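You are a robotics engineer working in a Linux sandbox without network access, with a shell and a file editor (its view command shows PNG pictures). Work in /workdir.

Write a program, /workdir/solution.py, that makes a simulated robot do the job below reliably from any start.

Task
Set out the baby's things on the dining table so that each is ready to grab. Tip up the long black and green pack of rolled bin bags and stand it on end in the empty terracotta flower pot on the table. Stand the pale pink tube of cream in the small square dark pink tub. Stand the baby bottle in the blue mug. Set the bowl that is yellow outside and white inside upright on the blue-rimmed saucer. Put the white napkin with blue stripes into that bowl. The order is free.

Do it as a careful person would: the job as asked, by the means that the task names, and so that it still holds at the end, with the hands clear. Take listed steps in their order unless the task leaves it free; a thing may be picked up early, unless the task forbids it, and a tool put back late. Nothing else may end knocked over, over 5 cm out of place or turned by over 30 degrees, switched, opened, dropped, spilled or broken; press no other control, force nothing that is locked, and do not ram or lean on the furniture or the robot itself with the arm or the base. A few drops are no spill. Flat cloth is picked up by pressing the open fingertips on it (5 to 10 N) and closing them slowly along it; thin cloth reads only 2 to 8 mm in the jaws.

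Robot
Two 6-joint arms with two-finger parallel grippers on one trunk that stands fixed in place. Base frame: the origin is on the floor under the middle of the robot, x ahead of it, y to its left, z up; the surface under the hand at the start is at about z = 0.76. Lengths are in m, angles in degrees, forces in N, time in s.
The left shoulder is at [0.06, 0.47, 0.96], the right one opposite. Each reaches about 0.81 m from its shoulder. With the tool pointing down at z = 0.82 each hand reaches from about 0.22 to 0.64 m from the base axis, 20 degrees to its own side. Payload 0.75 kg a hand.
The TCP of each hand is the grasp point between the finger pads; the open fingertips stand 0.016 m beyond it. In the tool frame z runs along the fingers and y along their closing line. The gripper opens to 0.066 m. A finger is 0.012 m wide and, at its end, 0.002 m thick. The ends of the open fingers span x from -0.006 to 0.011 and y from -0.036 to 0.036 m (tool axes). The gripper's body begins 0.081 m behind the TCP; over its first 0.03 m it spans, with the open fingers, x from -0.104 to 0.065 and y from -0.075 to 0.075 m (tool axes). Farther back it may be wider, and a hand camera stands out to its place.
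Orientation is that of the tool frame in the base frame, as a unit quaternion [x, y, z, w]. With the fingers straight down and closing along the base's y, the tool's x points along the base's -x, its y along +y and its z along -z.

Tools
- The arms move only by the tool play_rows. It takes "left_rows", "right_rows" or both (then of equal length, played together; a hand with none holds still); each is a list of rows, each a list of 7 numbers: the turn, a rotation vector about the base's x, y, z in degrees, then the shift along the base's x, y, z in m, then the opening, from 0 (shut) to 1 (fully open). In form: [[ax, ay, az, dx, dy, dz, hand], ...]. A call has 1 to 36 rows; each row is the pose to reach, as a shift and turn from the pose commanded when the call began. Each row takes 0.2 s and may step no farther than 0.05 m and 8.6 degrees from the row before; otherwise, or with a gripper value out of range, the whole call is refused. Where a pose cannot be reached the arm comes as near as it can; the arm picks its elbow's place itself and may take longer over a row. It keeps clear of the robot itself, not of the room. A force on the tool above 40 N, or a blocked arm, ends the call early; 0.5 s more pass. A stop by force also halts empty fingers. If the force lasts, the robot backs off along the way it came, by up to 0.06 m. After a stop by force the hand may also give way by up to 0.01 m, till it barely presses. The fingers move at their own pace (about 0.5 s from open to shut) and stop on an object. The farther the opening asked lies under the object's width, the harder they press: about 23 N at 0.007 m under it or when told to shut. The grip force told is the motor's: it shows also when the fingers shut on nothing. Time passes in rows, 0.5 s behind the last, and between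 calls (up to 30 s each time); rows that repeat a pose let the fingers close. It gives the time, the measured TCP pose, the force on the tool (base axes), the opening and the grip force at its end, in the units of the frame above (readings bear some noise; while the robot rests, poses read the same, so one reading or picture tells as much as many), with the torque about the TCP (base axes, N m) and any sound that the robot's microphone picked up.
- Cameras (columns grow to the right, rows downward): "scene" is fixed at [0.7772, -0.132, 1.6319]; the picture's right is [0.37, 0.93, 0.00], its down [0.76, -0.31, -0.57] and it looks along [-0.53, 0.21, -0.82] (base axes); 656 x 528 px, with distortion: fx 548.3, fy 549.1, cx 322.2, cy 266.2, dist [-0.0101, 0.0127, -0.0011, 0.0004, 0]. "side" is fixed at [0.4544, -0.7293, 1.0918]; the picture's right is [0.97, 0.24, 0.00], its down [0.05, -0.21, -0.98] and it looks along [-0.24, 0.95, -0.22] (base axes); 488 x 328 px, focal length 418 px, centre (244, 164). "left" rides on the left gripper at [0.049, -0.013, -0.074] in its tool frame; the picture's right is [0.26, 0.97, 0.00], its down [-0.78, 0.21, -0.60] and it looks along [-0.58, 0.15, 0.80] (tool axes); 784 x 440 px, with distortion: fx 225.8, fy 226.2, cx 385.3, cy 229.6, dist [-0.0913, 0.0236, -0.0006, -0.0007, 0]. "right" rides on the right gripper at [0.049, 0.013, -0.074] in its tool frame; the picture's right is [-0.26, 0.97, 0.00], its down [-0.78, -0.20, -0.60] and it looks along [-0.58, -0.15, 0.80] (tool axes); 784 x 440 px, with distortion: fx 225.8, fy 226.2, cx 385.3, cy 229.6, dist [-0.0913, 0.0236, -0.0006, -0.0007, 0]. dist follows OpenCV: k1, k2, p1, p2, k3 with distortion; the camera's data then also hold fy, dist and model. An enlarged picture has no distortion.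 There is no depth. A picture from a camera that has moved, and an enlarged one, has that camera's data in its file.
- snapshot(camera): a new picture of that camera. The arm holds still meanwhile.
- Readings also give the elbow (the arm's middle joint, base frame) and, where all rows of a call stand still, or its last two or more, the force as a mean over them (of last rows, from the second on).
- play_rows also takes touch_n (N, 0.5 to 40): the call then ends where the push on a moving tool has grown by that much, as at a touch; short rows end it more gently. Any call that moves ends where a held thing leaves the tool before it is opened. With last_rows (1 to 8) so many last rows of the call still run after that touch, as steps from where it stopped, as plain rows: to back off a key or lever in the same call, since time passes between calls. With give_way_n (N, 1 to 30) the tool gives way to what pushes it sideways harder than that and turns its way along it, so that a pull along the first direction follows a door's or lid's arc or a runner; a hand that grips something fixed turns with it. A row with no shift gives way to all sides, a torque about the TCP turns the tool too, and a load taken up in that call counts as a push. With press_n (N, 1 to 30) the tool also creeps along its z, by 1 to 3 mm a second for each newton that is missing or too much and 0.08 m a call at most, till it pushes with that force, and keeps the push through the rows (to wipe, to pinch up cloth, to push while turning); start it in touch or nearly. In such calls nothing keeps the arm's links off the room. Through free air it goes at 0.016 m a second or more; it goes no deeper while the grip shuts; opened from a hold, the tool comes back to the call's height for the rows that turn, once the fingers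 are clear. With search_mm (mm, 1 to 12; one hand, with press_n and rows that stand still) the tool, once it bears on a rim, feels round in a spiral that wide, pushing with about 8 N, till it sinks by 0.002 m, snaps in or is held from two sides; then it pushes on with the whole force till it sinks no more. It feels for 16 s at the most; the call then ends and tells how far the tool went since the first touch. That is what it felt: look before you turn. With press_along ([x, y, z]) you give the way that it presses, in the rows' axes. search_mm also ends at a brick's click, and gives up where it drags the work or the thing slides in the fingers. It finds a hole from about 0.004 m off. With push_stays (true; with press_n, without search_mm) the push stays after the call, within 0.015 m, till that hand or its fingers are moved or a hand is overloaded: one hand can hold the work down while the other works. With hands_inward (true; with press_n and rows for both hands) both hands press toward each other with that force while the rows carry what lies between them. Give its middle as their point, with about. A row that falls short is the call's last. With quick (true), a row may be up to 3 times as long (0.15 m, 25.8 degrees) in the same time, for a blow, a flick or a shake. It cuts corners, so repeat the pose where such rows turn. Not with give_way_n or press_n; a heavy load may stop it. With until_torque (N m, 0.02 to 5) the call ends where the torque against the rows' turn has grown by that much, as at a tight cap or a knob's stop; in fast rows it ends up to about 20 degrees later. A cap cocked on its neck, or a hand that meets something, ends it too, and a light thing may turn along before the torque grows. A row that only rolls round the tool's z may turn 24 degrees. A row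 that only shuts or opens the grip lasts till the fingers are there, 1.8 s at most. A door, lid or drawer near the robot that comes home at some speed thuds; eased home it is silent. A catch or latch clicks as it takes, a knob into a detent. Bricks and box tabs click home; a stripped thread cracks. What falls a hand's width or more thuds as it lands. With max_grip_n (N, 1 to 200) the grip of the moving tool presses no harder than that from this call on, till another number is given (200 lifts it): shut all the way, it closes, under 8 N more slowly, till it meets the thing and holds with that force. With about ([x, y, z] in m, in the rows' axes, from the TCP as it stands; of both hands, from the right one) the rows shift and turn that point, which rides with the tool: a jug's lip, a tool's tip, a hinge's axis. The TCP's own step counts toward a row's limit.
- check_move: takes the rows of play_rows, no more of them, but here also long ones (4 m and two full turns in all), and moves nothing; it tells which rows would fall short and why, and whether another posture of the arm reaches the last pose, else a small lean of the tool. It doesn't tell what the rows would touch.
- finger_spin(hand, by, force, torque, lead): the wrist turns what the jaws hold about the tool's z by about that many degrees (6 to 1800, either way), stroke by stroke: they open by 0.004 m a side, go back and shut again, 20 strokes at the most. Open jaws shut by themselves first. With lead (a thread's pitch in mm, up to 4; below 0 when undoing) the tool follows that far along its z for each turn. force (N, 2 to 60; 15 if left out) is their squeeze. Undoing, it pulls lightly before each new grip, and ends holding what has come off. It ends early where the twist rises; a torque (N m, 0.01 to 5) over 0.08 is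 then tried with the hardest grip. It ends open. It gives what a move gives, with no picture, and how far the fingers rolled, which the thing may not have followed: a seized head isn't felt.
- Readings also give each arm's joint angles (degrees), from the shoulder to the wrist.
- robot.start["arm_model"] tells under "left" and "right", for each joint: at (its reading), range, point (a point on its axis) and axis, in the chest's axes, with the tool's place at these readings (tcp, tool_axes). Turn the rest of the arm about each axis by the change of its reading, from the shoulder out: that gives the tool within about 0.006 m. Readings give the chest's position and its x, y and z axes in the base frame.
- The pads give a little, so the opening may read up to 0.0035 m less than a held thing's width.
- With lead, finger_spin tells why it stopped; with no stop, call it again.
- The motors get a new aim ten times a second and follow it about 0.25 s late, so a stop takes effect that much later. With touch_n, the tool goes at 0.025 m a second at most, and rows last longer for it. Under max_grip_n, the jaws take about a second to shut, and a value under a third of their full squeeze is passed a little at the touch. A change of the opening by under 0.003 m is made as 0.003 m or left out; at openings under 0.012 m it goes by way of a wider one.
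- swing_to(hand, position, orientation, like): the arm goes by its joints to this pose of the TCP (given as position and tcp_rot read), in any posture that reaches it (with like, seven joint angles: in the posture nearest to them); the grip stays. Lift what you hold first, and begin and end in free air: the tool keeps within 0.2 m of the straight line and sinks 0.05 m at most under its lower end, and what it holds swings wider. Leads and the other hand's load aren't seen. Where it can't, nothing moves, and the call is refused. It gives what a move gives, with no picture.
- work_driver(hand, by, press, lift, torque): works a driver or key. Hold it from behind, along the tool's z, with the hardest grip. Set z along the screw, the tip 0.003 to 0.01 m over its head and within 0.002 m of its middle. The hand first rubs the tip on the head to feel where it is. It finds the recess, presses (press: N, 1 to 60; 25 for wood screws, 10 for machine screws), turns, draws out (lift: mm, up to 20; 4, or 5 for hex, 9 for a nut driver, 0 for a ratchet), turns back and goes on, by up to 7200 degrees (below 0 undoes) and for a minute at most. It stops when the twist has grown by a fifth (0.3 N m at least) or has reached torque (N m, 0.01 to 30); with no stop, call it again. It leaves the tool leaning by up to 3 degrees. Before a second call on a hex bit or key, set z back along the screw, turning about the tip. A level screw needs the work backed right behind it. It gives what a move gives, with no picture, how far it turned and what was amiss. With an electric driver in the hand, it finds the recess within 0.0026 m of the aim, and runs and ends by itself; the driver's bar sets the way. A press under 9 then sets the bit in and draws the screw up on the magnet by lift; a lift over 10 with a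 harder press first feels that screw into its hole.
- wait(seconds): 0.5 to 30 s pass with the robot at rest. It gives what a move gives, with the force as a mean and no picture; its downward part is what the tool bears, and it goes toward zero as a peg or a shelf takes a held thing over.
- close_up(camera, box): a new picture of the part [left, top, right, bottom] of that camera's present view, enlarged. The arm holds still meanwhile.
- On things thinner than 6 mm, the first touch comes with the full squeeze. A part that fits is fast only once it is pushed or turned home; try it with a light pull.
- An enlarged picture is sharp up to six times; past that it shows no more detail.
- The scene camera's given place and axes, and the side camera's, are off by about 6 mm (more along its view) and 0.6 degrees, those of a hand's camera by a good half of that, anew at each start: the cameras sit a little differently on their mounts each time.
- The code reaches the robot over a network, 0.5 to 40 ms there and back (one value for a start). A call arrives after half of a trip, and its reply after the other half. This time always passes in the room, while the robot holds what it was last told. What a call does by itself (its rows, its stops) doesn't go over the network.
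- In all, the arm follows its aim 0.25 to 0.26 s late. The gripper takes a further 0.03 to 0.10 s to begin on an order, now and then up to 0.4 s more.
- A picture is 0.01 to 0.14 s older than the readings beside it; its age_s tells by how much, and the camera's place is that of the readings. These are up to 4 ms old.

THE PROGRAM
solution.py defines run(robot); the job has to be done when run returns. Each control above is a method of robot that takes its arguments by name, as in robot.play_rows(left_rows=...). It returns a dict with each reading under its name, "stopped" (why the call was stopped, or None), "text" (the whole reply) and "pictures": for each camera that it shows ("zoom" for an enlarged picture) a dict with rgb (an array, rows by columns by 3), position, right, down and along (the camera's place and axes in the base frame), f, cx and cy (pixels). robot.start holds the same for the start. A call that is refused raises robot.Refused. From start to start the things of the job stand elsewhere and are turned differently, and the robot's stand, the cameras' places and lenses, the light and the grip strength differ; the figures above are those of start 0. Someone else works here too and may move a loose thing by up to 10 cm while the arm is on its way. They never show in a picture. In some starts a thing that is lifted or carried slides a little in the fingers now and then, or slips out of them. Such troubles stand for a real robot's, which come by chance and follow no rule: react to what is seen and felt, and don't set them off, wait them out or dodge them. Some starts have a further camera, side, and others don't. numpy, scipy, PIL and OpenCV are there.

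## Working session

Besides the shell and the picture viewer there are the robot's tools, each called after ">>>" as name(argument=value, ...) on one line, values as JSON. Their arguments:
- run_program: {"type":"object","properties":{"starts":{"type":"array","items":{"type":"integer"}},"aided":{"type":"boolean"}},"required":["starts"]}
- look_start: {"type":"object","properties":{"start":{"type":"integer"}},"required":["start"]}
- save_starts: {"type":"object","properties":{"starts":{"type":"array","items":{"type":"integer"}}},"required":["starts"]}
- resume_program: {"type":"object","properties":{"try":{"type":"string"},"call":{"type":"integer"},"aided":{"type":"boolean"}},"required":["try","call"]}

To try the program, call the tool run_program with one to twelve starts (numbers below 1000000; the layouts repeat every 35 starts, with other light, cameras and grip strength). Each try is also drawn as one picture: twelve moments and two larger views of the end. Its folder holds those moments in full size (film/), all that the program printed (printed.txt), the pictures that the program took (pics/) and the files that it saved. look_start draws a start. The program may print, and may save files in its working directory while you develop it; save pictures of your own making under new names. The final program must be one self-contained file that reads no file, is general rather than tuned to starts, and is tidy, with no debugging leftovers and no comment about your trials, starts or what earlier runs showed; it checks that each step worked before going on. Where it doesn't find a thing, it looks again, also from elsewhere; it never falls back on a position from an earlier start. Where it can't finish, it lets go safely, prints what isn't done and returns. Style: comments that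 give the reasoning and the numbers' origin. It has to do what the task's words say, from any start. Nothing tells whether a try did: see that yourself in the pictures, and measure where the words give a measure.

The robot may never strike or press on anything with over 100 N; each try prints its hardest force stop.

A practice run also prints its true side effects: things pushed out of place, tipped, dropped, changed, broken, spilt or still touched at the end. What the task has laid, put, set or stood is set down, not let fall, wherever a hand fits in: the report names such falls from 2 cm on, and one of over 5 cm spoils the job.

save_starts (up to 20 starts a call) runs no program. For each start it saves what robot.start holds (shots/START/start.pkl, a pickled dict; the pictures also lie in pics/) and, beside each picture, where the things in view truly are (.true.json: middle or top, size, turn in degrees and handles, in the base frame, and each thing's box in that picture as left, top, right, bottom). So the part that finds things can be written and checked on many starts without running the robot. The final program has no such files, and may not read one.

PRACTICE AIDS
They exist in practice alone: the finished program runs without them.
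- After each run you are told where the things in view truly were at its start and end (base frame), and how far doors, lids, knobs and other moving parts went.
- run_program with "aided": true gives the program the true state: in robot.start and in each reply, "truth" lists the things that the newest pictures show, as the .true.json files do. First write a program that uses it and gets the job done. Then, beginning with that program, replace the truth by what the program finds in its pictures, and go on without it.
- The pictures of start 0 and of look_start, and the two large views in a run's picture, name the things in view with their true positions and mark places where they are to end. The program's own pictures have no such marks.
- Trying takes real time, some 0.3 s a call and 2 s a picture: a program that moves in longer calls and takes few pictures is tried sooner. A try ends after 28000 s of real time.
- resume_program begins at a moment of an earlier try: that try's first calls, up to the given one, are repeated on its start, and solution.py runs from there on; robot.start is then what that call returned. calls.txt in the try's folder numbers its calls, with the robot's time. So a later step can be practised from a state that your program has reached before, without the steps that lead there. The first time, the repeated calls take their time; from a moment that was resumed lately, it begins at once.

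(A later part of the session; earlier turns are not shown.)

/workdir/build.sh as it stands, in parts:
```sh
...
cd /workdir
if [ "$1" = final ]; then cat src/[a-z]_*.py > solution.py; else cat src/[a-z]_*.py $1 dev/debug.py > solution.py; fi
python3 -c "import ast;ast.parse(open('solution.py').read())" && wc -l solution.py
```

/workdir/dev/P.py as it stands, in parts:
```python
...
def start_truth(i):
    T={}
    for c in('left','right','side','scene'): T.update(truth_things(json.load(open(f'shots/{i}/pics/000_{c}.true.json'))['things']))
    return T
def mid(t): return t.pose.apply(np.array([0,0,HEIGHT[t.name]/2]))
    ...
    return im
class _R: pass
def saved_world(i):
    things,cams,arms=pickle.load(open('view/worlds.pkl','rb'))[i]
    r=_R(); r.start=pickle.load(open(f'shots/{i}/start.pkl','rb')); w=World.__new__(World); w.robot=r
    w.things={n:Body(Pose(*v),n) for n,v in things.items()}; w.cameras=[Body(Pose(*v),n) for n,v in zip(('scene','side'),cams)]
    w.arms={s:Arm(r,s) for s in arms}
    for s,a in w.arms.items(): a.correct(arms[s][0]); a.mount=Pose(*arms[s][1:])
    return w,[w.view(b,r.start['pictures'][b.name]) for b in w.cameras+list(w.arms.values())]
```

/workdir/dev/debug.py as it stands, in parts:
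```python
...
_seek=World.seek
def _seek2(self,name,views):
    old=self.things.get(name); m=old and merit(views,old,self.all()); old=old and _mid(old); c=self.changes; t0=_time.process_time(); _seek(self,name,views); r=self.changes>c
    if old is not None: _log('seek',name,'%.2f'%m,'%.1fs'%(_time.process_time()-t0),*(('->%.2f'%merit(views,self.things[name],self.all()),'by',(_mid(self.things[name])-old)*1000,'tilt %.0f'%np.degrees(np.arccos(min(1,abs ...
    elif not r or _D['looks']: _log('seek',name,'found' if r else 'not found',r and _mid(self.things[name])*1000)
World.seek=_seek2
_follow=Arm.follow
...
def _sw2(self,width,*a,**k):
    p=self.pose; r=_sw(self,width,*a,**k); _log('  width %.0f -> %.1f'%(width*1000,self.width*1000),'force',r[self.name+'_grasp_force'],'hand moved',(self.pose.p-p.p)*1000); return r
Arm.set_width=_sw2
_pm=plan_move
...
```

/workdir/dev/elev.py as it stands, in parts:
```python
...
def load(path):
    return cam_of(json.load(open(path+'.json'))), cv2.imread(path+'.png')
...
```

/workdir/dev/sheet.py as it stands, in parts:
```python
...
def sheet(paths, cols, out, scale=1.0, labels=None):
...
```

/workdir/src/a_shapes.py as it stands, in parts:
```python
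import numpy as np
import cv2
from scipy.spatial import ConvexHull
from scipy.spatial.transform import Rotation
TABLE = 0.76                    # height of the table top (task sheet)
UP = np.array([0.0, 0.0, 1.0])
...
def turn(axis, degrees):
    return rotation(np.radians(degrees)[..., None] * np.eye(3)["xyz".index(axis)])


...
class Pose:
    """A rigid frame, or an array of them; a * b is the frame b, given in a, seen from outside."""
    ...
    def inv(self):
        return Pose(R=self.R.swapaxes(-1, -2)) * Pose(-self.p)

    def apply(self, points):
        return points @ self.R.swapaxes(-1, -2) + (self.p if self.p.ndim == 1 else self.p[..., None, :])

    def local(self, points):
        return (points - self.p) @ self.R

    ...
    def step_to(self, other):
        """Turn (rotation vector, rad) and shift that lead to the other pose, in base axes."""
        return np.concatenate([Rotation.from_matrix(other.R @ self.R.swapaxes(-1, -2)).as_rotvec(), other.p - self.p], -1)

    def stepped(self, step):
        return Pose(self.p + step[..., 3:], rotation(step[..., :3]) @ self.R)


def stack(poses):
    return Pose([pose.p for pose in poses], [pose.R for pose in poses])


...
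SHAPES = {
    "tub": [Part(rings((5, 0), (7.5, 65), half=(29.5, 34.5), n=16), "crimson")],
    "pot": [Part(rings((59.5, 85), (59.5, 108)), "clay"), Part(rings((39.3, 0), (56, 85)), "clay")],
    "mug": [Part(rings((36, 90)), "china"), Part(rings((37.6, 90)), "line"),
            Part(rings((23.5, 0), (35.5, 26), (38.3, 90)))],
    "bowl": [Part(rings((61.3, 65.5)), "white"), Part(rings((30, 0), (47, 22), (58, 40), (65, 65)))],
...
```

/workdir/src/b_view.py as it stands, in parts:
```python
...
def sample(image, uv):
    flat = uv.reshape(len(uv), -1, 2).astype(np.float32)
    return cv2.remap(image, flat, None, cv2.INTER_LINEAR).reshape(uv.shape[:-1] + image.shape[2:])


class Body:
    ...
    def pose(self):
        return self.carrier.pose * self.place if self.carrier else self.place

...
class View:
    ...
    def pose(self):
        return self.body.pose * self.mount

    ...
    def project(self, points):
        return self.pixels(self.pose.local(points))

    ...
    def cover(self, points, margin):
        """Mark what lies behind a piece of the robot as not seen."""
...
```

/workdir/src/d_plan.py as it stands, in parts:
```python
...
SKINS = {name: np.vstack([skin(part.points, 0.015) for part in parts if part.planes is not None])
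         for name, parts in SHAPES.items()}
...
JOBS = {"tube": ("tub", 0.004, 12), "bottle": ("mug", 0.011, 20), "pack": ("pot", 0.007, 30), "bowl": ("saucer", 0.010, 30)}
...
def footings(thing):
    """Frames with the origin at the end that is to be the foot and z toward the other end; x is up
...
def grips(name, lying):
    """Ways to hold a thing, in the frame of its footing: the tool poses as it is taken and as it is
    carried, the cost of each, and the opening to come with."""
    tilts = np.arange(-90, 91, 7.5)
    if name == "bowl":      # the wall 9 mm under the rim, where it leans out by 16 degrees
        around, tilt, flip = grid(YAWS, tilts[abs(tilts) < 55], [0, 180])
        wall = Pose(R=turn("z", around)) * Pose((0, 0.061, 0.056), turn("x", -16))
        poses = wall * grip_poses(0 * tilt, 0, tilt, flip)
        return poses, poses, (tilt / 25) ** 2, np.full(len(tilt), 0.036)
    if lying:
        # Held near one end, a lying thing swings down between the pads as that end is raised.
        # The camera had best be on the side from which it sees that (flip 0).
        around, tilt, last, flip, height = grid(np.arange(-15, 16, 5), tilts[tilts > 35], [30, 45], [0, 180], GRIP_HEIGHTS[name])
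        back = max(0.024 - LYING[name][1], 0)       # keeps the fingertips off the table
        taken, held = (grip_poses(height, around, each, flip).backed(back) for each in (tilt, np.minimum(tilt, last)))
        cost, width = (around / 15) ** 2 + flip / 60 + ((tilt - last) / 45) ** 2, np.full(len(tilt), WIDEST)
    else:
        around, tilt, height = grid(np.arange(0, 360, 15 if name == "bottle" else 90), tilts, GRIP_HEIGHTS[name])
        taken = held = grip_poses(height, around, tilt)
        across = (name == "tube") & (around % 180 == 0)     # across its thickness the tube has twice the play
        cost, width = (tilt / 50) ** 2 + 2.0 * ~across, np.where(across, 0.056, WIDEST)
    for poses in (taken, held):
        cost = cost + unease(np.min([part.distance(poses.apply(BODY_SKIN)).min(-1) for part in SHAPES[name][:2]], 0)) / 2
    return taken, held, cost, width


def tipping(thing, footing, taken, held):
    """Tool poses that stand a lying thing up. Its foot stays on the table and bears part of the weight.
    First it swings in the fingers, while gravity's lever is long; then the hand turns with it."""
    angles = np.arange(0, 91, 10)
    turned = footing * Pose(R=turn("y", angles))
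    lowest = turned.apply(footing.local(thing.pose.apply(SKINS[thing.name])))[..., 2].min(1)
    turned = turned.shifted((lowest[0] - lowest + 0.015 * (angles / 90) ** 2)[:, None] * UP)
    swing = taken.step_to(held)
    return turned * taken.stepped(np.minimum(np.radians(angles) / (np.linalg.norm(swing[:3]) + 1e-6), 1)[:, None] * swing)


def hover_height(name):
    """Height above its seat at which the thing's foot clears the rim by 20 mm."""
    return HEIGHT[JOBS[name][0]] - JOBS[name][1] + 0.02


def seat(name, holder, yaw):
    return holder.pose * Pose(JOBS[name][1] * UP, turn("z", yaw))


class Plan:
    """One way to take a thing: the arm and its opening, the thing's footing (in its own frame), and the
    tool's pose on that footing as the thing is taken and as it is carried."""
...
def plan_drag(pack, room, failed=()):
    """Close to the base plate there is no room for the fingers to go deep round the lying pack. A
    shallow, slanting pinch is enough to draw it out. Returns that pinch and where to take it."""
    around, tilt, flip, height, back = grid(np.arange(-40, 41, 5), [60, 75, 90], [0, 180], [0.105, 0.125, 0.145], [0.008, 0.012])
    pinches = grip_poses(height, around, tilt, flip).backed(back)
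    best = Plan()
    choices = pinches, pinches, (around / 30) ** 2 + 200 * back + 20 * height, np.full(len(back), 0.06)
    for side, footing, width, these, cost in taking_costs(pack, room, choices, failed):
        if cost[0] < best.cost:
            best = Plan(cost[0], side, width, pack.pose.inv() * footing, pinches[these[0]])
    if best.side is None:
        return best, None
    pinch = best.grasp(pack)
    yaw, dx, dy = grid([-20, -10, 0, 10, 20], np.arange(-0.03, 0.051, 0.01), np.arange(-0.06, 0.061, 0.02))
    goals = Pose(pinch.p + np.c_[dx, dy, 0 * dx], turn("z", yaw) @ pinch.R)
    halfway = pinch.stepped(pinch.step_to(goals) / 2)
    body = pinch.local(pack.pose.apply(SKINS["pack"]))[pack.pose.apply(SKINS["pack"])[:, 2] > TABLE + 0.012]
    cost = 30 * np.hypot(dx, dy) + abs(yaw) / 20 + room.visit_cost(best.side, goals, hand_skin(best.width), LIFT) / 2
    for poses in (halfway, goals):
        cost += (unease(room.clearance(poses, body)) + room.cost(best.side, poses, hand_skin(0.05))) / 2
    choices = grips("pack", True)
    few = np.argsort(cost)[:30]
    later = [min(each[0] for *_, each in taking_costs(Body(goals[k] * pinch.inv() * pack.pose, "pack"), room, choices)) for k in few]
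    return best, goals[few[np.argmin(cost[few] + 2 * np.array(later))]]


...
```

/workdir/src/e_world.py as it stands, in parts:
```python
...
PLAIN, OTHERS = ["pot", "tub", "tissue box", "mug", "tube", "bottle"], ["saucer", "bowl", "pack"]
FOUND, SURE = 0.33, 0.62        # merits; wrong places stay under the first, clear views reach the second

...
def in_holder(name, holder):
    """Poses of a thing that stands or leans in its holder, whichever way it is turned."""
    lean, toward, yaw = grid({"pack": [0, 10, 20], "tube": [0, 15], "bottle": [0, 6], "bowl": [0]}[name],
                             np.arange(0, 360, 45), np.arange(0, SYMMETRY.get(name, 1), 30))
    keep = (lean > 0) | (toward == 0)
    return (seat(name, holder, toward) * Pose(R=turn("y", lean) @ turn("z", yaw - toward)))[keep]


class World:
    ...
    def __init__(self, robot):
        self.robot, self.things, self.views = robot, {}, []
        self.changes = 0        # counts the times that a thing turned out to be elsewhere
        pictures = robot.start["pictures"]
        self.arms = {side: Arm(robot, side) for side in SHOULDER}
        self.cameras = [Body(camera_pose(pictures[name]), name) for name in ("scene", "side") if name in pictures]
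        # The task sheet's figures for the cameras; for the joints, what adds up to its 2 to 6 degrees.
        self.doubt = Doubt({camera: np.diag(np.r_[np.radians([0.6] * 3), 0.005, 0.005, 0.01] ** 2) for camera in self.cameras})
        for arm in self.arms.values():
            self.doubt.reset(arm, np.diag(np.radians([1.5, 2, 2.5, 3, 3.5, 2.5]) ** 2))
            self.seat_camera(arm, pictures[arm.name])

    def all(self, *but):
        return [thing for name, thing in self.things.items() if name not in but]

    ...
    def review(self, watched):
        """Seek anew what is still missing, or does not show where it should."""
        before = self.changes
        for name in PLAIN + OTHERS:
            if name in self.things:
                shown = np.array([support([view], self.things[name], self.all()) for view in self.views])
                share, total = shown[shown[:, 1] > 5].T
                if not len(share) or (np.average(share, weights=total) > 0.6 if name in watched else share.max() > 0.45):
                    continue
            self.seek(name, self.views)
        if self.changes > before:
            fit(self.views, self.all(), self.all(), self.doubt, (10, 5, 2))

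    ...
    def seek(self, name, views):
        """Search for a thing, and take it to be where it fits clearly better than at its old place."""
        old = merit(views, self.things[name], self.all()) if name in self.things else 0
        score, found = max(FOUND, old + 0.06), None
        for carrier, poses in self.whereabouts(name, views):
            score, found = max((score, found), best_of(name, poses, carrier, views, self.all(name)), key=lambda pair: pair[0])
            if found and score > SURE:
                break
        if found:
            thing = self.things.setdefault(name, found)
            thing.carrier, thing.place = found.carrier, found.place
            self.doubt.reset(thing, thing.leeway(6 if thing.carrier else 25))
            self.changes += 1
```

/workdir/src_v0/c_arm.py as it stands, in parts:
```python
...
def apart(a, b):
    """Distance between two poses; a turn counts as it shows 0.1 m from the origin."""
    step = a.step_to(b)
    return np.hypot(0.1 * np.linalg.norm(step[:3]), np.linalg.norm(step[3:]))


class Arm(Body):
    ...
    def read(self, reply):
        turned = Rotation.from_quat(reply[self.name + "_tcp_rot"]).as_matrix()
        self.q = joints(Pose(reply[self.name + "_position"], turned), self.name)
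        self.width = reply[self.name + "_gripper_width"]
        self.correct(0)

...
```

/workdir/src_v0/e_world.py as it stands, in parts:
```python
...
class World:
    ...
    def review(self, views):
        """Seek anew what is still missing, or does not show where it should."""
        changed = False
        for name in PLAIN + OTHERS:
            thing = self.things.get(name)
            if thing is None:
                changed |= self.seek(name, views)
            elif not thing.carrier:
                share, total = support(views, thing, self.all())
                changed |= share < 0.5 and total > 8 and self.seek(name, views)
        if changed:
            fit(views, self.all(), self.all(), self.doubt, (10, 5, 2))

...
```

>>> run_program(starts=[25], aided=true)

```text
start 25: the program ran to its end; ended at 91 s after 89 calls; force stops 0; side effects: none; picture: runs/009_start25/film.png
truly, at the start (base frame, m): roll of bin bags middle [0.279, 0.11, 0.786], turned -90.0 degrees; flower pot top [0.52, 0.178, 0.767], turned -172.0 degrees; hand cream tube middle [0.283, -0.091, 0.815], turned 32.0 degrees; pink caddy top [0.395, 0.008, 0.764], turned 111.0 degrees; baby bottle middle [0.332, -0.192, 0.842], turned 161.0 degrees; tea mug top [0.507, -0.112, 0.765], turned -68.0 degrees; breakfast bowl middle [0.561, 0.023, 0.793], turned 175.0 degrees; saucer middle [0.314, 0.334, 0.769], turned -168.0 degrees; napkin middle [0.481, 0.371, 0.762], its own corners [[0.397, 0.42, 0.76], [0.397, 0.42, 0.761], [0.396, 0.419, 0.761], [0.397, 0.42, 0.761]], 28% lying open; sponge caddy middle [0.395, 0.008, 0.792], turned 111.0 degrees; tea mug middle [0.512, -0.125, 0.805], turned -68.0 degrees; flower pot middle [0.52, 0.178, 0.814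], turned -172.0 degrees; tissue middle [0.425, 0.495, 0.837], its own corners [[0.336, 0.538, 0.828], [0.346, 0.431, 0.837], [0.514, 0.453, 0.828], [0.505, 0.558, 0.836]], 84% lying open
truly, at the end (base frame, m): roll of bin bags middle [0.267, 0.187, 0.786], turned -90.0 degrees; flower pot top [0.52, 0.178, 0.767], turned -172.0 degrees; hand cream tube middle [0.283, -0.091, 0.815], turned 32.0 degrees; pink caddy top [0.395, 0.008, 0.764], turned 111.0 degrees; baby bottle middle [0.332, -0.192, 0.842], turned 161.0 degrees; tea mug top [0.507, -0.112, 0.765], turned -68.0 degrees; breakfast bowl middle [0.561, 0.023, 0.793], turned 175.0 degrees; saucer middle [0.314, 0.334, 0.769], turned -168.0 degrees; napkin middle [0.481, 0.371, 0.762], its own corners [[0.397, 0.42, 0.76], [0.397, 0.42, 0.761], [0.396, 0.419, 0.761], [0.397, 0.42, 0.761]], 28% lying open; sponge caddy middle [0.395, 0.008, 0.792], turned 111.0 degrees; flower pot middle [0.52, 0.178, 0.814], turned -172.0 degrees; tissue middle [0.425, 0.495, 0.837], its own corners [[0.336, 0.538, 0.828], [0.346, 0.431, 0.837], [0.514, 0.453, 0.828], [0.505, 0.558, 0.836]], 84% lying open; tissue box middle [0.425, 0.495, 0.794], turned -90.0 degrees; tea mug middle [0.512, -0.125, 0.805], turned -68.0 degrees; pompom toy middle [0.634, 0.391, 0.79]
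```

```bash
cd /workdir && grep -v '  move' runs/009_start25/log.txt | cut -c1-260
```

```text
  7.0 #6 survey pot 0.89 tub 0.89 tissue box 0.58 mug 0.58 tube 0.86 bottle 0.72 saucer 0.76 bowl 0.85 pack 0.64  
 14.7 #10 look 1 left hand by [ 0.5  0.5 -0.9] [ 4.   4.6 -6.2] shift [-2. -2.  0.]  | tissue box err [ 3.6 -0.1  8.5] tilt 0/0 z 0.794
 20.2 #13   width 0 -> 45.9 force 28.7 hand moved [ 0.4 -0.4 -0.2]
 20.2 #14 TRUTH closed (0.135, 0) ([0.276, 0.11, 0.786], -90.0, 2) w 45.9 [280.2 147.3 786. ]
 21.9 #16 TRUTH z 0.040 ([0.273, 0.113, 0.819], -90.0, 1) w 45.9 [276.7 150.5 819. ]
 23.5 #18 TRUTH z 0.065 ([0.279, 0.11, 0.851], -90.0, 2) w 45.9 [281.8 147.8 850.5]
 24.8 #20 TRUTH z 0.085 ([0.277, 0.109, 0.873], -90.0, 2) w 45.9 [279.8 147.1 871.8]
 26.2 #22 TRUTH z 0.100 ([0.277, 0.109, 0.887], -90.0, 2) w 45.9 [279.5 147.2 885.9]
 27.5 #24 TRUTH z 0.115 ([0.279, 0.11, 0.901], -90.0, 2) w 45.9 [281.1 147.7 901. ]
 28.8 #26 TRUTH z 0.130 ([0.278, 0.108, 0.918], -90.0, 2) w 45.9 [279.5 146.6 917.2]
 30.8 #28 TRUTH back ([0.277, 0.137, 0.88], -90.0, 2) w 45.9 [279.6 174.6 879.1]
 33.3 #30 TRUTH down ([0.275, 0.135, 0.793], -90.0, 2) w 45.9 [279.7 173.1 791.7]
 35.0 #31   width 66 -> 66.0 force 0.0 hand moved [-0.3  0.4 -0.4]
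 37.4 #35 seek pack found [275.  134.  785.8]
 37.4 #35 look 2 left hand by [-1.  -0.4  0.2] [-0.3 -0.1 -0.2] shift [-1. -3.  0.]  | tissue box err [ 3.4 -0.   8.5] tilt 0/0 z 0.794
 42.7 #39 look 3 left hand by [0.1 0.2 0.4] [-0.8  2.6 -2.1] shift [-1. -4.  0.]  | tissue box err [ 3.4 -0.   8.5] tilt 0/0 z 0.794
 48.4 #42   width 0 -> 46.5 force 28.3 hand moved [ 0.4 -0.1 -0.1]
 48.4 #43 TRUTH closed (0.143, 22) ([0.273, 0.135, 0.786], -88.0, 1) w 46.5 [275.  181.7 786.2]
 50.1 #45 TRUTH z 0.040 ([0.271, 0.139, 0.809], -89.0, 21) w 46.4 [273.3 183.4 821.4]
 51.7 #47 TRUTH z 0.065 ([0.273, 0.144, 0.826], -90.0, 41) w 46.3 [275.4 181.9 849.5]
 53.0 #49 TRUTH z 0.085 ([0.274, 0.144, 0.848], -90.0, 41) w 46.2 [275.3 181.5 870.9]
 54.3 #51 TRUTH z 0.100 ([0.273, 0.144, 0.864], -89.0, 41) w 46.2 [274.4 181.4 886.7]
 55.7 #53 TRUTH z 0.115 ([0.275, 0.144, 0.878], -89.0, 41) w 46.2 [275.4 181.9 900.9]
 57.0 #55 TRUTH z 0.130 ([0.274, 0.144, 0.894], -89.0, 41) w 46.2 [274.3 181.2 917. ]
 58.8 #57 TRUTH back ([0.274, 0.17, 0.865], -89.0, 40) w 46.2 [274.9 207.4 888.5]
 61.5 #59 TRUTH down ([0.269, 0.16, 0.789], -90.0, 3) w 46.2 [272.4 206.6 789.4]
 63.2 #60   width 66 -> 66.0 force 0.0 hand moved [ 0.2  1.  -0.6]
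 65.5 #64 seek pack found [270.  158.7 786.2]
 65.5 #64 look 4 left hand by [0.1 0.1 0. ] [0.5 0.3 0.5] shift [-1. -4.  0.]  | tissue box err [3.2 0.  8.5] tilt 0/0 z 0.794
 70.9 #68 look 5 left hand by [-0.4 -0.3 -0.4] [-0.5 -3.3  1.5] shift [-1. -4.  0.]  | tissue box err [3.1 0.  8.5] tilt 0/0 z 0.794
 76.7 #71   width 0 -> 45.9 force 29.3 hand moved [ 0.4 -0.2  0.1]
 76.7 #72 TRUTH closed (0.115, 0) ([0.268, 0.161, 0.786], -89.0, 0) w 45.9 [271.5 176.1 786.9]
 78.5 #74 TRUTH z 0.040 ([0.267, 0.163, 0.82], -89.0, 0) w 45.9 [269.7 178.3 820.1]
 80.0 #76 TRUTH z 0.065 ([0.27, 0.16, 0.852], -89.0, 0) w 45.9 [271.6 175.3 851.5]
 81.3 #78 TRUTH z 0.085 ([0.27, 0.161, 0.873], -89.0, 1) w 45.9 [271.6 176.1 871.7]
 82.6 #80 TRUTH z 0.100 ([0.269, 0.161, 0.888], -89.0, 1) w 45.9 [269.9 175.9 886.6]
 84.4 #82 TRUTH back ([0.27, 0.187, 0.861], -89.0, 1) w 45.9 [271.6 202.1 859.6]
 86.5 #84 TRUTH down ([0.267, 0.186, 0.792], -90.0, 1) w 45.9 [271.  201.8 792. ]
 88.2 #85   width 66 -> 66.0 force 0.2 hand moved [ 0.  -0.3 -1.1]
 90.6 #89 seek pack found [265.6 182.9 785.5]
 90.6 #89 look 6 left hand by [ 0.1 -0.   0.3] [-0.  -0.6  0.2] shift [-1. -4.  0.]  | tissue box err [3.3 0.  8.5] tilt 0/0 z 0.794
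 90.6 #89 END real 323 s {'play_rows': (42, 258), 'snapshotscene': (7, 11), 'snapshotside': (32, 29), 'snapshotleft': (7, 9), 'snapshotright': (1, 1)}
```

View /workdir/runs/009_start25/film.png

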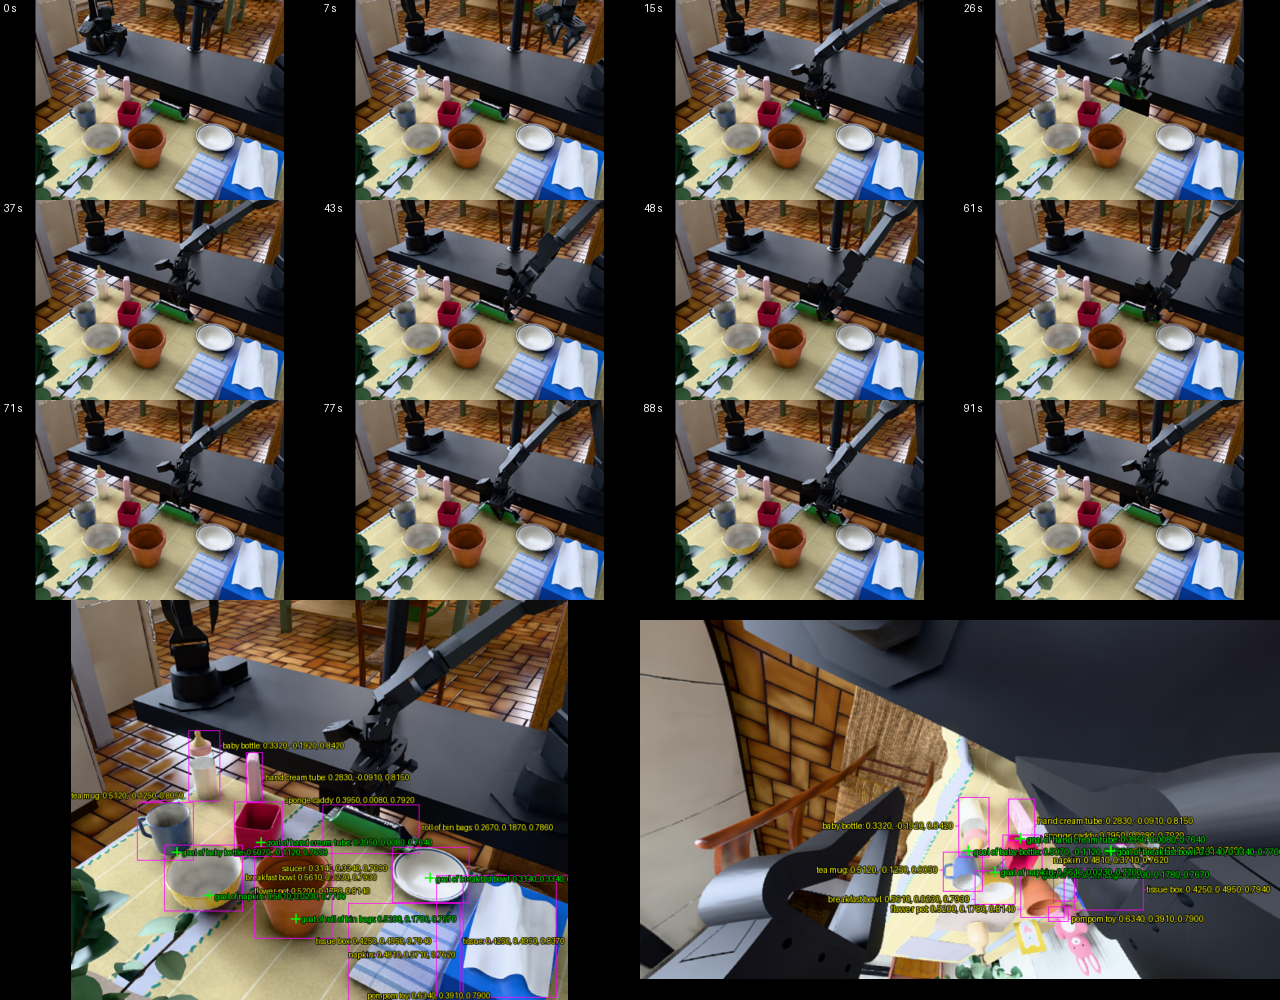

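```bash
cd /workdir && python3 - <<'EOF'
s=open('src/d_plan.py').read()
a=s.index('def tipping('); b=s.index('def hover_height')
s=s[:a]+'''def tipping(thing, footing, taken, held):
    """Tool poses, straight up, that raise a lying thing to 65 degrees while its foot stays on the table.

    First it swings in the fingers, while gravity's lever is long; then the hand turns with it."""
    angles = np.linspace(0, 65, 9)
    turned = footing * Pose(R=turn("y", angles))
    lowest = turned.apply(footing.local(thing.pose.apply(SKINS[thing.name])))[..., 2].min(1)
    swing = taken.step_to(held)
    tools = turned * taken.stepped(np.minimum(np.radians(angles) / (np.linalg.norm(swing[:3]) + 1e-6), 1)[:, None] * swing)
    return Pose(tools.p[0] + (tools.p[:, 2] - tools.p[0, 2] + lowest[0] - lowest)[:, None] * UP, tools.R)


'''+s[b:]
s=s.replace('''        # Held near one end, a lying thing swings down between the pads as that end is raised.
        # The camera had best be on the side from which it sees that (flip 0).''','''        # Held lightly near one end, a lying thing swings down between the pads as that end is raised;
        # only the tube is too light for that. The camera had best be on the side that sees it (flip 0).''')
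s=s.replace('''        back = max(0.024''','''        last = tilt if name == "tube" else last
        back = max(0.024''')
s=s.replace("for each in (tilt, np.minimum(tilt, last)))","for each in (tilt, last))").replace("tilts[tilts > 35]","tilts[tilts >= 45]")
s=s.replace("((tilt - last) / 45) ** 2, np.full","((tilt - last) / 60) ** 2, np.full")
open('src/d_plan.py','w').write(s)
EOF
(python3 dev/p1.py pack $(seq 0 16) > view/a.txt & python3 dev/p1.py pack $(seq 17 34) > view/b.txt; wait); cat view/a.txt view/b.txt | sed 's/| pack//g'
```

```text
 0  l 253 c 0/ 0 t21 r14 h143 q-5 l30 f0 DRAG  l  13 c13 t41 r30 h151 q-56 30 40 -10  l   8 c18/18 t23 r-5 h143 q-46 l45 f0 8s
 1  l 147 c 0/ 0 t16 r14 h143 q-10 l45 f0 DRAG  l  17 c 7 t21 r-14 h148 q-5 10 0 0  l  28 c 5/ 5 t17 r9 h143 q-1 l30 f0 8s
 2  l 147 c 0/ 0 t16 r14 h143 q-10 l30 f0 DRAG  l  15 c11 t38 r25 h149 q-58 30 40 -10  l   9 c18/18 t30 r-5 h143 q-61 l30 f0 8s
 3  l   9 c23/22 t37 r0 h143 q-94 l30 f0 1s
 4  l  27 c11/ 8 t38 r10 h143 q-76 l30 f1 1s
 5  l 261 c 0/ 0 t33 r-14 h143 q-67 l30 f0 DRAG  l  22 c11 t38 r-25 h151 q-60 30 40 -10  l  10 c18/18 t30 r-4 h143 q-62 l30 f0 8s
 6  l   6 c29/29 t15 r0 h143 q6 l30 f0 1s
 7  l  41 c 3/ 3 t15 r-14 h143 q-15 l45 f0 DRAG  l   9 c19 t24 r-25 h105 q-22 40 -20 -20  l   5 c27/27 t 0 r0 h143 q0 l45 f0 7s
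 8  l  12 c15/15 t10 r-9 h143 q-10 l45 f0 1s
 9  l   4 c30/30 t 0 r0 h143 q0 l45 f0 1s
10  l 253 c 0/ 0 t21 r14 h143 q-5 l30 f0 DRAG  l  13 c13 t41 r30 h151 q-56 40 40 10  l   6 c23/23 t 7 r0 h143 q-10 l45 f0 7s
11  l  15 c12/12 t15 r-4 h143 q13 l30 f0 1s
12  l   9 c23/23 t37 r0 h143 q-92 l30 f0 1s
13  l   5 c29/29 t22 r0 h143 q10 l30 f0 1s
14  l  18 c 6/ 6 t21 r-14 h143 q-30 l45 f0 1s
15  l  16 c15/15 t31 r10 h143 q-60 l30 f1 1s
16  l   4 c30/30 t 7 r0 h143 q0 l45 f0 1s
17  l 254 c 0/ 0 t21 r14 h143 q-6 l30 f0 DRAG  l  13 c15 t41 r30 h151 q-58 40 20 10  l  11 c18/18 t23 r-5 h143 q-49 l30 f0 8s
18  l 154 c 0/ 0 t16 r14 h143 q-10 l30 f0 DRAG  l  15 c11 t24 r19 h148 q-10 20 -20 -10  l  13 c13/13 t10 r9 h143 q-8 l45 f0 8s
19  l 258 c 0/ 0 t10 r-9 h143 q-11 l45 f0 DRAG  l  17 c 9 t25 r-24 h105 q-21 10 -20 10  l  32 c 5/ 5 t17 r-9 h143 q-4 l30 f1 8s
20  l   9 c18/18 t 9 r-10 h143 q-10 l45 f0 1s
21  l  41 c 3/ 3 t15 r14 h143 q-15 l45 f0 DRAG  l  14 c11 t20 r-19 h145 q-19 20 0 0  l  16 c10/10 t 5 r4 h143 q-5 l30 f0 7s
22  l   4 c30/30 t 0 r0 h143 q0 l45 f0 1s
23  l   5 c30/30 t14 r0 h143 q8 l30 f0 1s
24  l  13 c18/18 t30 r-5 h143 q14 l30 f0 1s
25  l   4 c30/30 t 0 r0 h143 q0 l45 f0 1s
26  l   8 c18/18 t23 r4 h143 q5 l30 f0 1s
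27  l 363 c 0/ 0 t 0 r0 h143 q0 l45 f0 DRAG  l  23 c 6 t42 r40 h148 q-41 50 20 10  l   6 c23/23 t 7 r0 h143 q-7 l45 f0 8s
28  l  11 c17/17 t30 r0 h143 q11 l30 f0 1s
29  l 149 c 0/ 0 t16 r14 h143 q-10 l45 f0 DRAG  l  13 c13 t28 r25 h148 q-12 20 0 0  l  18 c11/11 t23 r5 h143 q5 l30 f0 7s
30  l  10 c18/18 t 9 r10 h143 q12 l30 f1 1s
31  l  41 c 3/ 3 t15 r14 h143 q-15 l45 f0 DRAG  l  11 c15 t28 r-24 h127 q-11 20 -20 0  l  11 c17/17 t 9 r10 h143 q-10 l30 f0 7s
32  l 363 c 0/ 0 t 0 r0 h143 q0 l45 f0 DRAG  l  16 c11 t28 r24 h108 q-12 40 20 0  l   7 c18/18 t10 r-9 h143 q-10 l45 f0 7s
33  l   7 c23/23 t22 r0 h143 q10 l30 f0 1s
34  l  11 c17/17 t23 r5 h143 q13 l30 f1 1s
```

```bash
cd /workdir && python3 - <<'EOF'
s=open('src/d_plan.py').read()
s=s.replace('''def seat(name, holder, yaw):
    return holder.pose * Pose(JOBS[name][1] * UP, turn("z", yaw))
''','''def seat(name, holder, yaw):
    """Where the thing's footing is to end. The pack cannot stand free on its sealed edge: it is leant
    against the pot's rim, with its foot toward that side so that it stays steep."""
    lean = Pose((-0.010, 0, 0), turn("y", -9)) if name == "pack" else Pose()
    return holder.pose * Pose(JOBS[name][1] * UP, turn("z", yaw)) * lean
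''')
s=s.replace("few = np.argsort(cost)[:30]","few = np.argsort(cost)[:50]")
open('src/d_plan.py','w').write(s)
s=open('src/e_world.py').read()
s=s.replace('''    return (seat(name, holder, toward) * Pose(R=turn("y", lean) @ turn("z", yaw - toward)))[keep]''','''    return (holder.pose * Pose(JOBS[name][1] * UP, turn("z", toward) @ turn("y", lean) @ turn("z", yaw - toward)))[keep]''')
s=s.replace('''        self.changes = 0        # counts the times that a thing turned out to be elsewhere''','''        self.moves = 0          # counts the times that a thing turned out to be elsewhere''')
s=s.replace('''        before = self.changes
''','''        changed = False
''').replace('''            self.seek(name, self.views)
        if self.changes > before:''','''            changed |= self.seek(name, self.views)
        if changed:''').replace('''            thing = self.things.setdefault(name, found)
''','''            thing = self.things.setdefault(name, found)
            self.moves += thing is found or apart(thing.pose, found.pose) > 0.01
''').replace('''            self.changes += 1
''','''        return found is not None
''')
s+='''
    def seated(self, name):
        """Whether the thing stands in (or on) its holder: foot down, near the middle, and steep enough."""
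        holder, height, _ = JOBS[name]
        if name not in self.things or holder not in self.things or isinstance(self.things[name].carrier, Arm):
            return False
        foot = self.things[holder].pose.inv() * min(footings(self.things[name]), key=lambda end: end.p[2])
        off, lean = PLAY[name]
        return np.hypot(*foot.p[:2]) < off and foot.p[2] < height + 0.012 and foot.R[2, 2] > np.cos(np.radians(lean))

    def stripes(self, height, hidden_by):
        """Points of a level plane where the newest pictures show thin blue lines on white."""
        points = np.stack(np.meshgrid(np.arange(0.19, 0.72, 0.002), np.arange(-0.3, 0.6, 0.002), height), -1)[:, :, 0]
        found = np.zeros(points.shape[:2], bool)
        for view in self.views:
            if view.pose.R[2, 2] > -0.45:       # seen from the side the lines run together
                continue
            masked = copy.copy(view)
            masked.free = view.free.copy()
            for thing in hidden_by:
                for part in SHAPES[thing.name]:
                    masked.cover(thing.pose.apply(part.points), 3)
            uv = view.project(points)
            tone = sample(view.tone, uv)
            blue = -tone[..., 0] - tone[..., 1]
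            ground = cv2.morphologyEx(blue, cv2.MORPH_OPEN, np.ones((8, 8)))        # the lines are 5 mm wide
            white = (ground > -0.22) & (ground < 0.25) & (tone[..., 2] > -1.1)
            found |= (blue - ground > 0.11) & (tone[..., 0] < -0.02) & white & (sample(masked.free, uv) > 0.99)
        return points, found

    def napkin(self):
        """Middle of the napkin where it lies on the table, and the spots on it that were seen; or None."""
        points, found = self.stripes(TABLE + 0.004, self.all())
        count, patches = cv2.connectedComponents(cv2.dilate(found.astype(np.uint8), np.ones((19, 19))))
        sizes = np.bincount(patches[found], minlength=count)
        if sizes.max() < 60:        # one of its six stripes covers about 130 cells
            return None
        spots = points[found & (patches == sizes.argmax())]
        return np.r_[cv2.minAreaRect(spots[:, :2].astype(np.float32))[0], TABLE], spots
'''
s=s.replace('''FOUND, SURE =''','''# How far from its holder's middle (m) and how far from upright (degrees) a thing can be when it is in.
PLAY = {"tube": (0.035, 25), "bottle": (0.015, 14), "pack": (0.035, 28), "bowl": (0.014, 9)}
FOUND, SURE =''')
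open('src/e_world.py','w').write(s)
s=open('src/a_shapes.py').read()
s=s.replace("import numpy as np\nimport cv2\n","import copy\n\nimport cv2\nimport numpy as np\n")
open('src/a_shapes.py','w').write(s)
s=open('dev/debug.py').read()
s=s.replace("c=self.changes; t0=_time.process_time(); _seek(self,name,views); r=self.changes>c","t0=_time.process_time(); r=_seek(self,name,views)").replace("World.seek=_seek2","    return r\nWorld.seek=_seek2")
open('dev/debug.py','w').write(s)
EOF
cat > dev/n4.py <<'EOF'
import sys; sys.path.insert(0,'dev')
from P import *; from sheet import sheet
ims=[]; s=''
for i in range(40):
    w,views=saved_world(i); w.views=views; T=start_truth(i)
    m=np.median([mid(t)-mid(T[n]) for n,t in w.things.items() if n in T],0)*[1,1,0]
    c=[t['centre'] for cam in('scene','left','side') for t in json.load(open(f'shots/{i}/pics/000_{cam}.true.json'))['things'] if t['name']=='napkin'][0]
    t0=time.time(); r=w.napkin(); P,f=w.stripes(TABLE+.004,w.all())
    s+='%d:%s n%d/%d  '%(i,r and ((r[0]-m-c)[:2]*1000).round().astype(int).tolist(),len(r[1]) if r else 0,f.sum())
    ims.append(cv2.cvtColor((255-f*255).astype(np.uint8).T,8))
print(s,time.time()-t0); sheet(ims[:20],5,'view/s1.png',.8)
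EOF
python3 dev/n4.py
```

```text
Traceback (most recent call last):
  File "/workdir/dev/n4.py", line 5, in <module>
    w,views=saved_world(i); w.views=views; T=start_truth(i)
            ~~~~~~~~~~~^^^
  File "/workdir/dev/P.py", line 33, in saved_world
    return w,[w.view(b,r.start['pictures'][b.name]) for b in w.cameras+list(w.arms.values())]
              ~~~~~~^^^^^^^^^^^^^^^^^^^^^^^^^^^^^^^
TypeError: World.view() takes 2 positional arguments but 3 were given
```

View /workdir/view/s1.png

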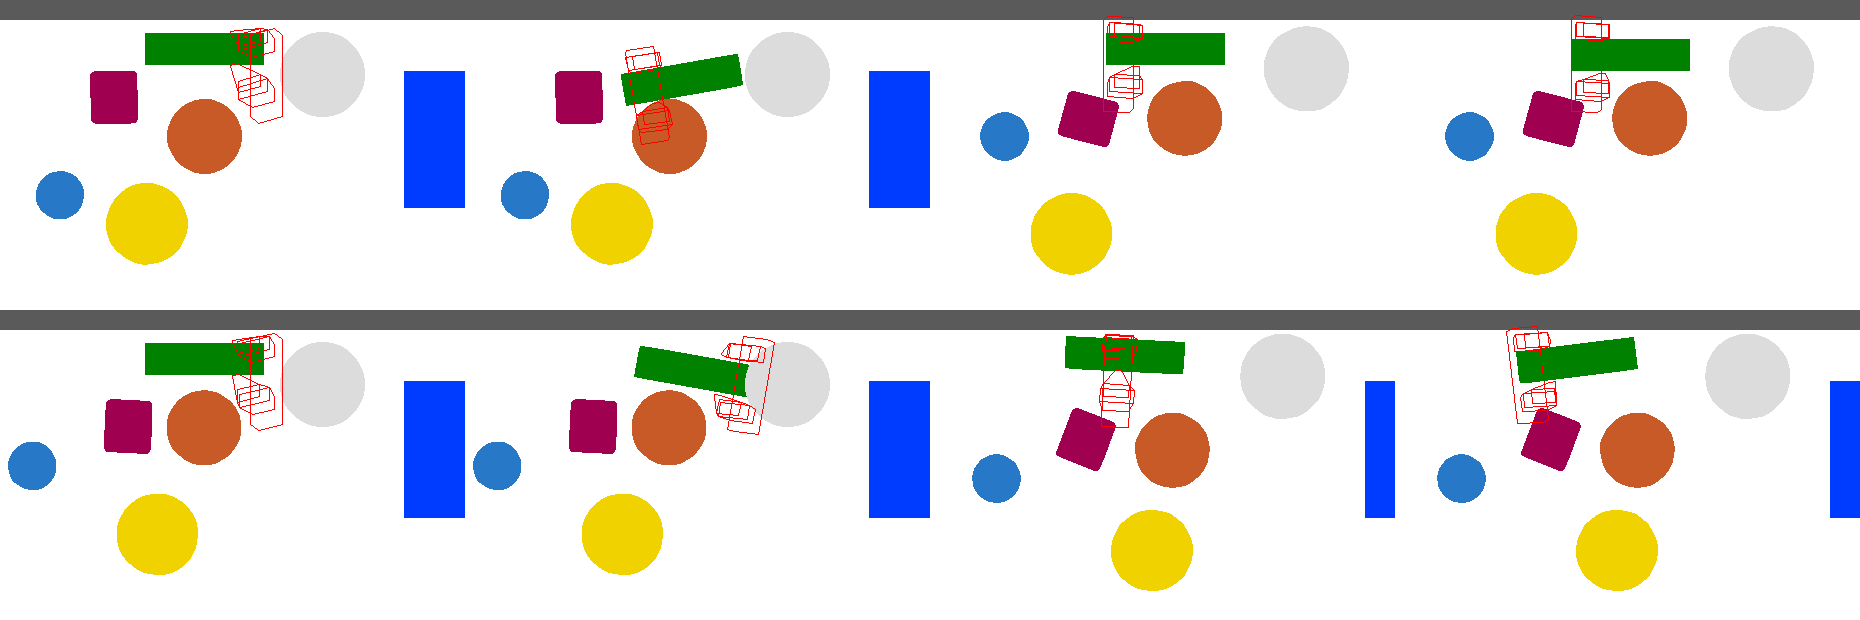

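```bash
cd /workdir && python3 - <<'EOF'
s=open('dev/P.py').read()
s=s.replace("class _R: pass","class _R:\n    def snapshot(s,camera): return s.start").replace("w.view(b,r.start['pictures'][b.name])","w.view(b)")
open('dev/P.py','w').write(s)
EOF
python3 dev/n4.py
```

```text
0:[-50, -10] n1922/3222  1:[-28, 12] n2292/3136  2:[-61, -13] n2410/3705  3:[-58, -9] n2428/3259  4:[-43, -9] n2387/3208  5:[-59, 8] n2014/3036  6:[-72, 3] n1959/3280  7:[-52, -12] n1978/2952  8:[-40, -10] n2209/3100  9:[-49, -10] n2472/3861  10:[-46, -11] n2373/3492  11:[65, 9] n1735/2878  12:[-16, -7] n1817/2590  13:[-61, -12] n1940/3450  14:[2, 8] n2327/3464  15:[-48, -13] n1840/3072  16:[-11, -9] n1657/2852  17:[-58, -13] n2235/3208  18:[-49, -11] n2156/3512  19:[-48, -12] n2133/3294  20:[-48, -11] n2295/3406  21:[-49, -12] n1989/2939  22:[-74, -5] n2001/2725  23:[-38, 11] n1965/2726  24:[-52, -12] n2244/3225  25:[2, -5] n2163/3456  26:[-50, -13] n1852/2701  27:[-58, -14] n1792/2787  28:[1, -3] n2025/2756  29:[-25, -7] n2003/2746  30:[-60, -12] n2014/3205  31:[-59, 9] n2226/3029  32:[21, 8] n2190/3645  33:[-59, -10] n1946/2662  34:[-48, -9] n2177/3492  35:[-59, 11] n2201/3208  36:[-38, 11] n2187/3129  37:[-37, -12] n2262/3213  38:[-48, -13] n2086/3251  39:[25, -7] n2301/3364   0.06673765182495117
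```

View /workdir/view/s1.png

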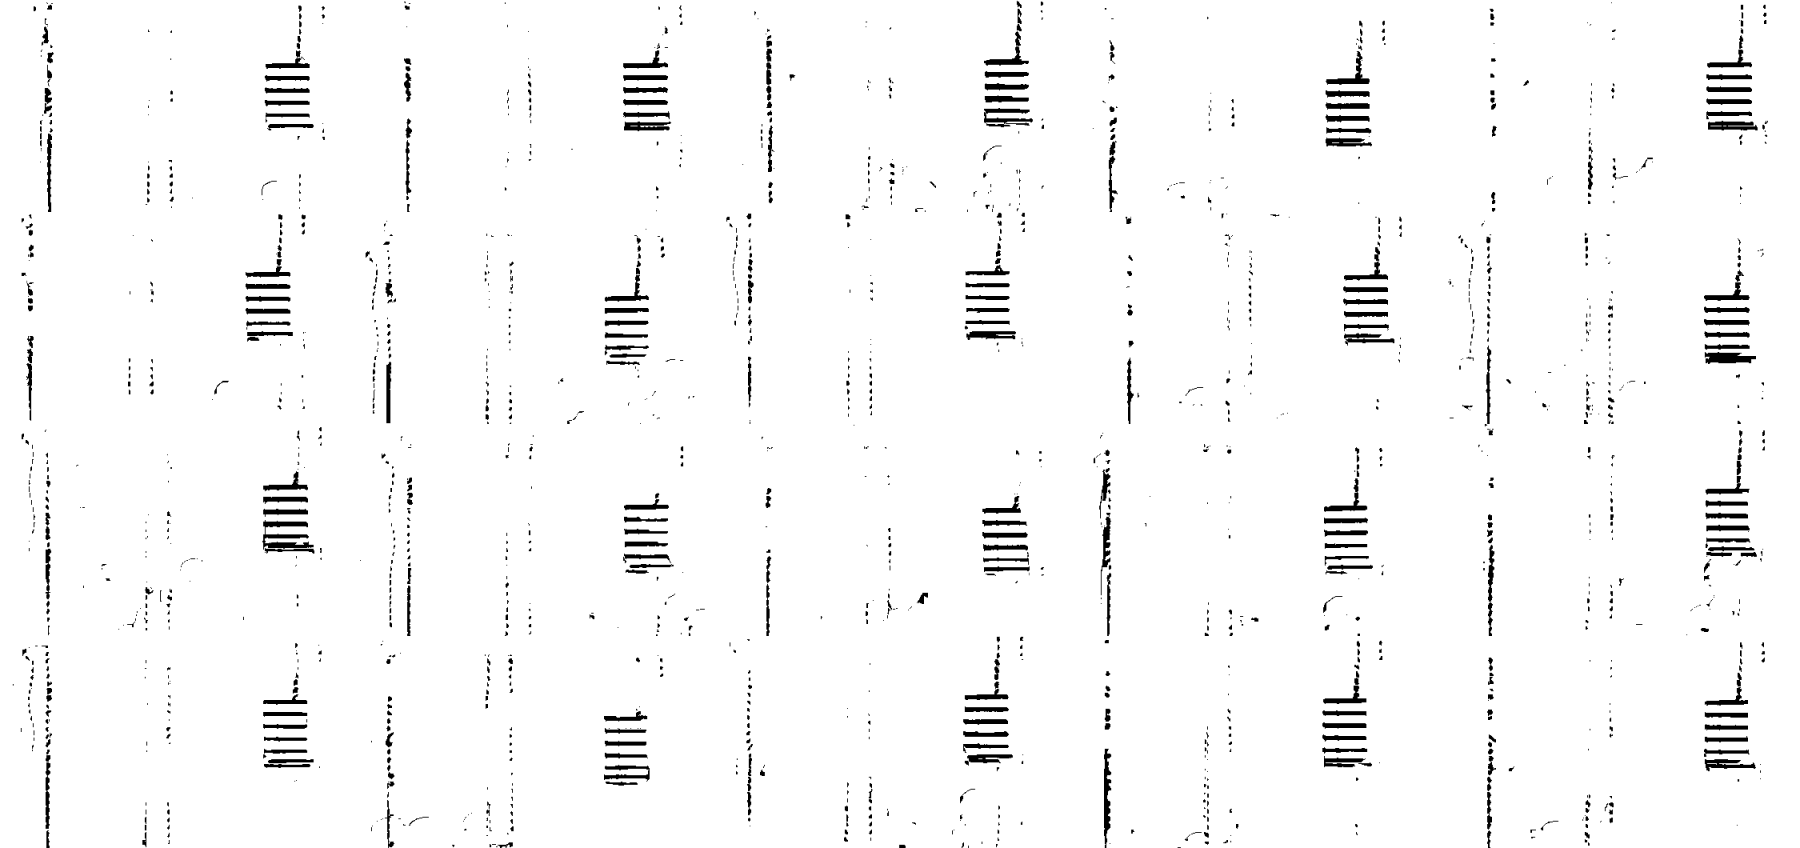

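```bash
cd /workdir && sed -i 's/(tone\[..., 0\] < -0.02) & white/(tone[..., :2].max(2) < -0.02) \& white/' src/e_world.py && python3 dev/n4.py
```

```text
0:[-73, -10] n1742/2195  1:[-73, 3] n2167/2281  2:[-63, -11] n2141/2332  3:[-74, -4] n2242/2331  4:[-68, -11] n2179/2265  5:[-69, -8] n1849/2122  6:[-70, -7] n1729/1850  7:[-67, -12] n1809/1849  8:[-67, -13] n2047/2131  9:[-62, -11] n2292/2475  10:[-56, -11] n2234/2390  11:[-14, -8] n1618/1670  12:[-33, -5] n1735/1774  13:[-73, -11] n1766/2236  14:[-61, -13] n2031/2136  15:[-46, -10] n1736/1844  16:[-11, -9] n1622/1818  17:[-60, -10] n2061/2100  18:[-51, -11] n1972/2251  19:[-64, -15] n1993/2255  20:[-62, -11] n2054/2217  21:[-56, -10] n1854/2035  22:[-72, -3] n1808/1856  23:[-72, -8] n1792/1919  24:[-47, -9] n2026/2050  25:[-13, -7] n2083/2294  26:[-66, -13] n1712/1737  27:[-73, -12] n1626/1680  28:[-15, -6] n1980/2110  29:[-61, -3] n1798/1832  30:[-72, -7] n1862/2149  31:[-65, -14] n2058/2119  32:[-63, -10] n1814/2194  33:[-78, -7] n1762/1935  34:[-57, -8] n1975/2049  35:[-73, 6] n1965/2074  36:[-57, 6] n2098/2336  37:[-44, -10] n2079/2150  38:[-50, -12] n1875/2092  39:[-71, -8] n2134/2234   0.09083366394042969
```

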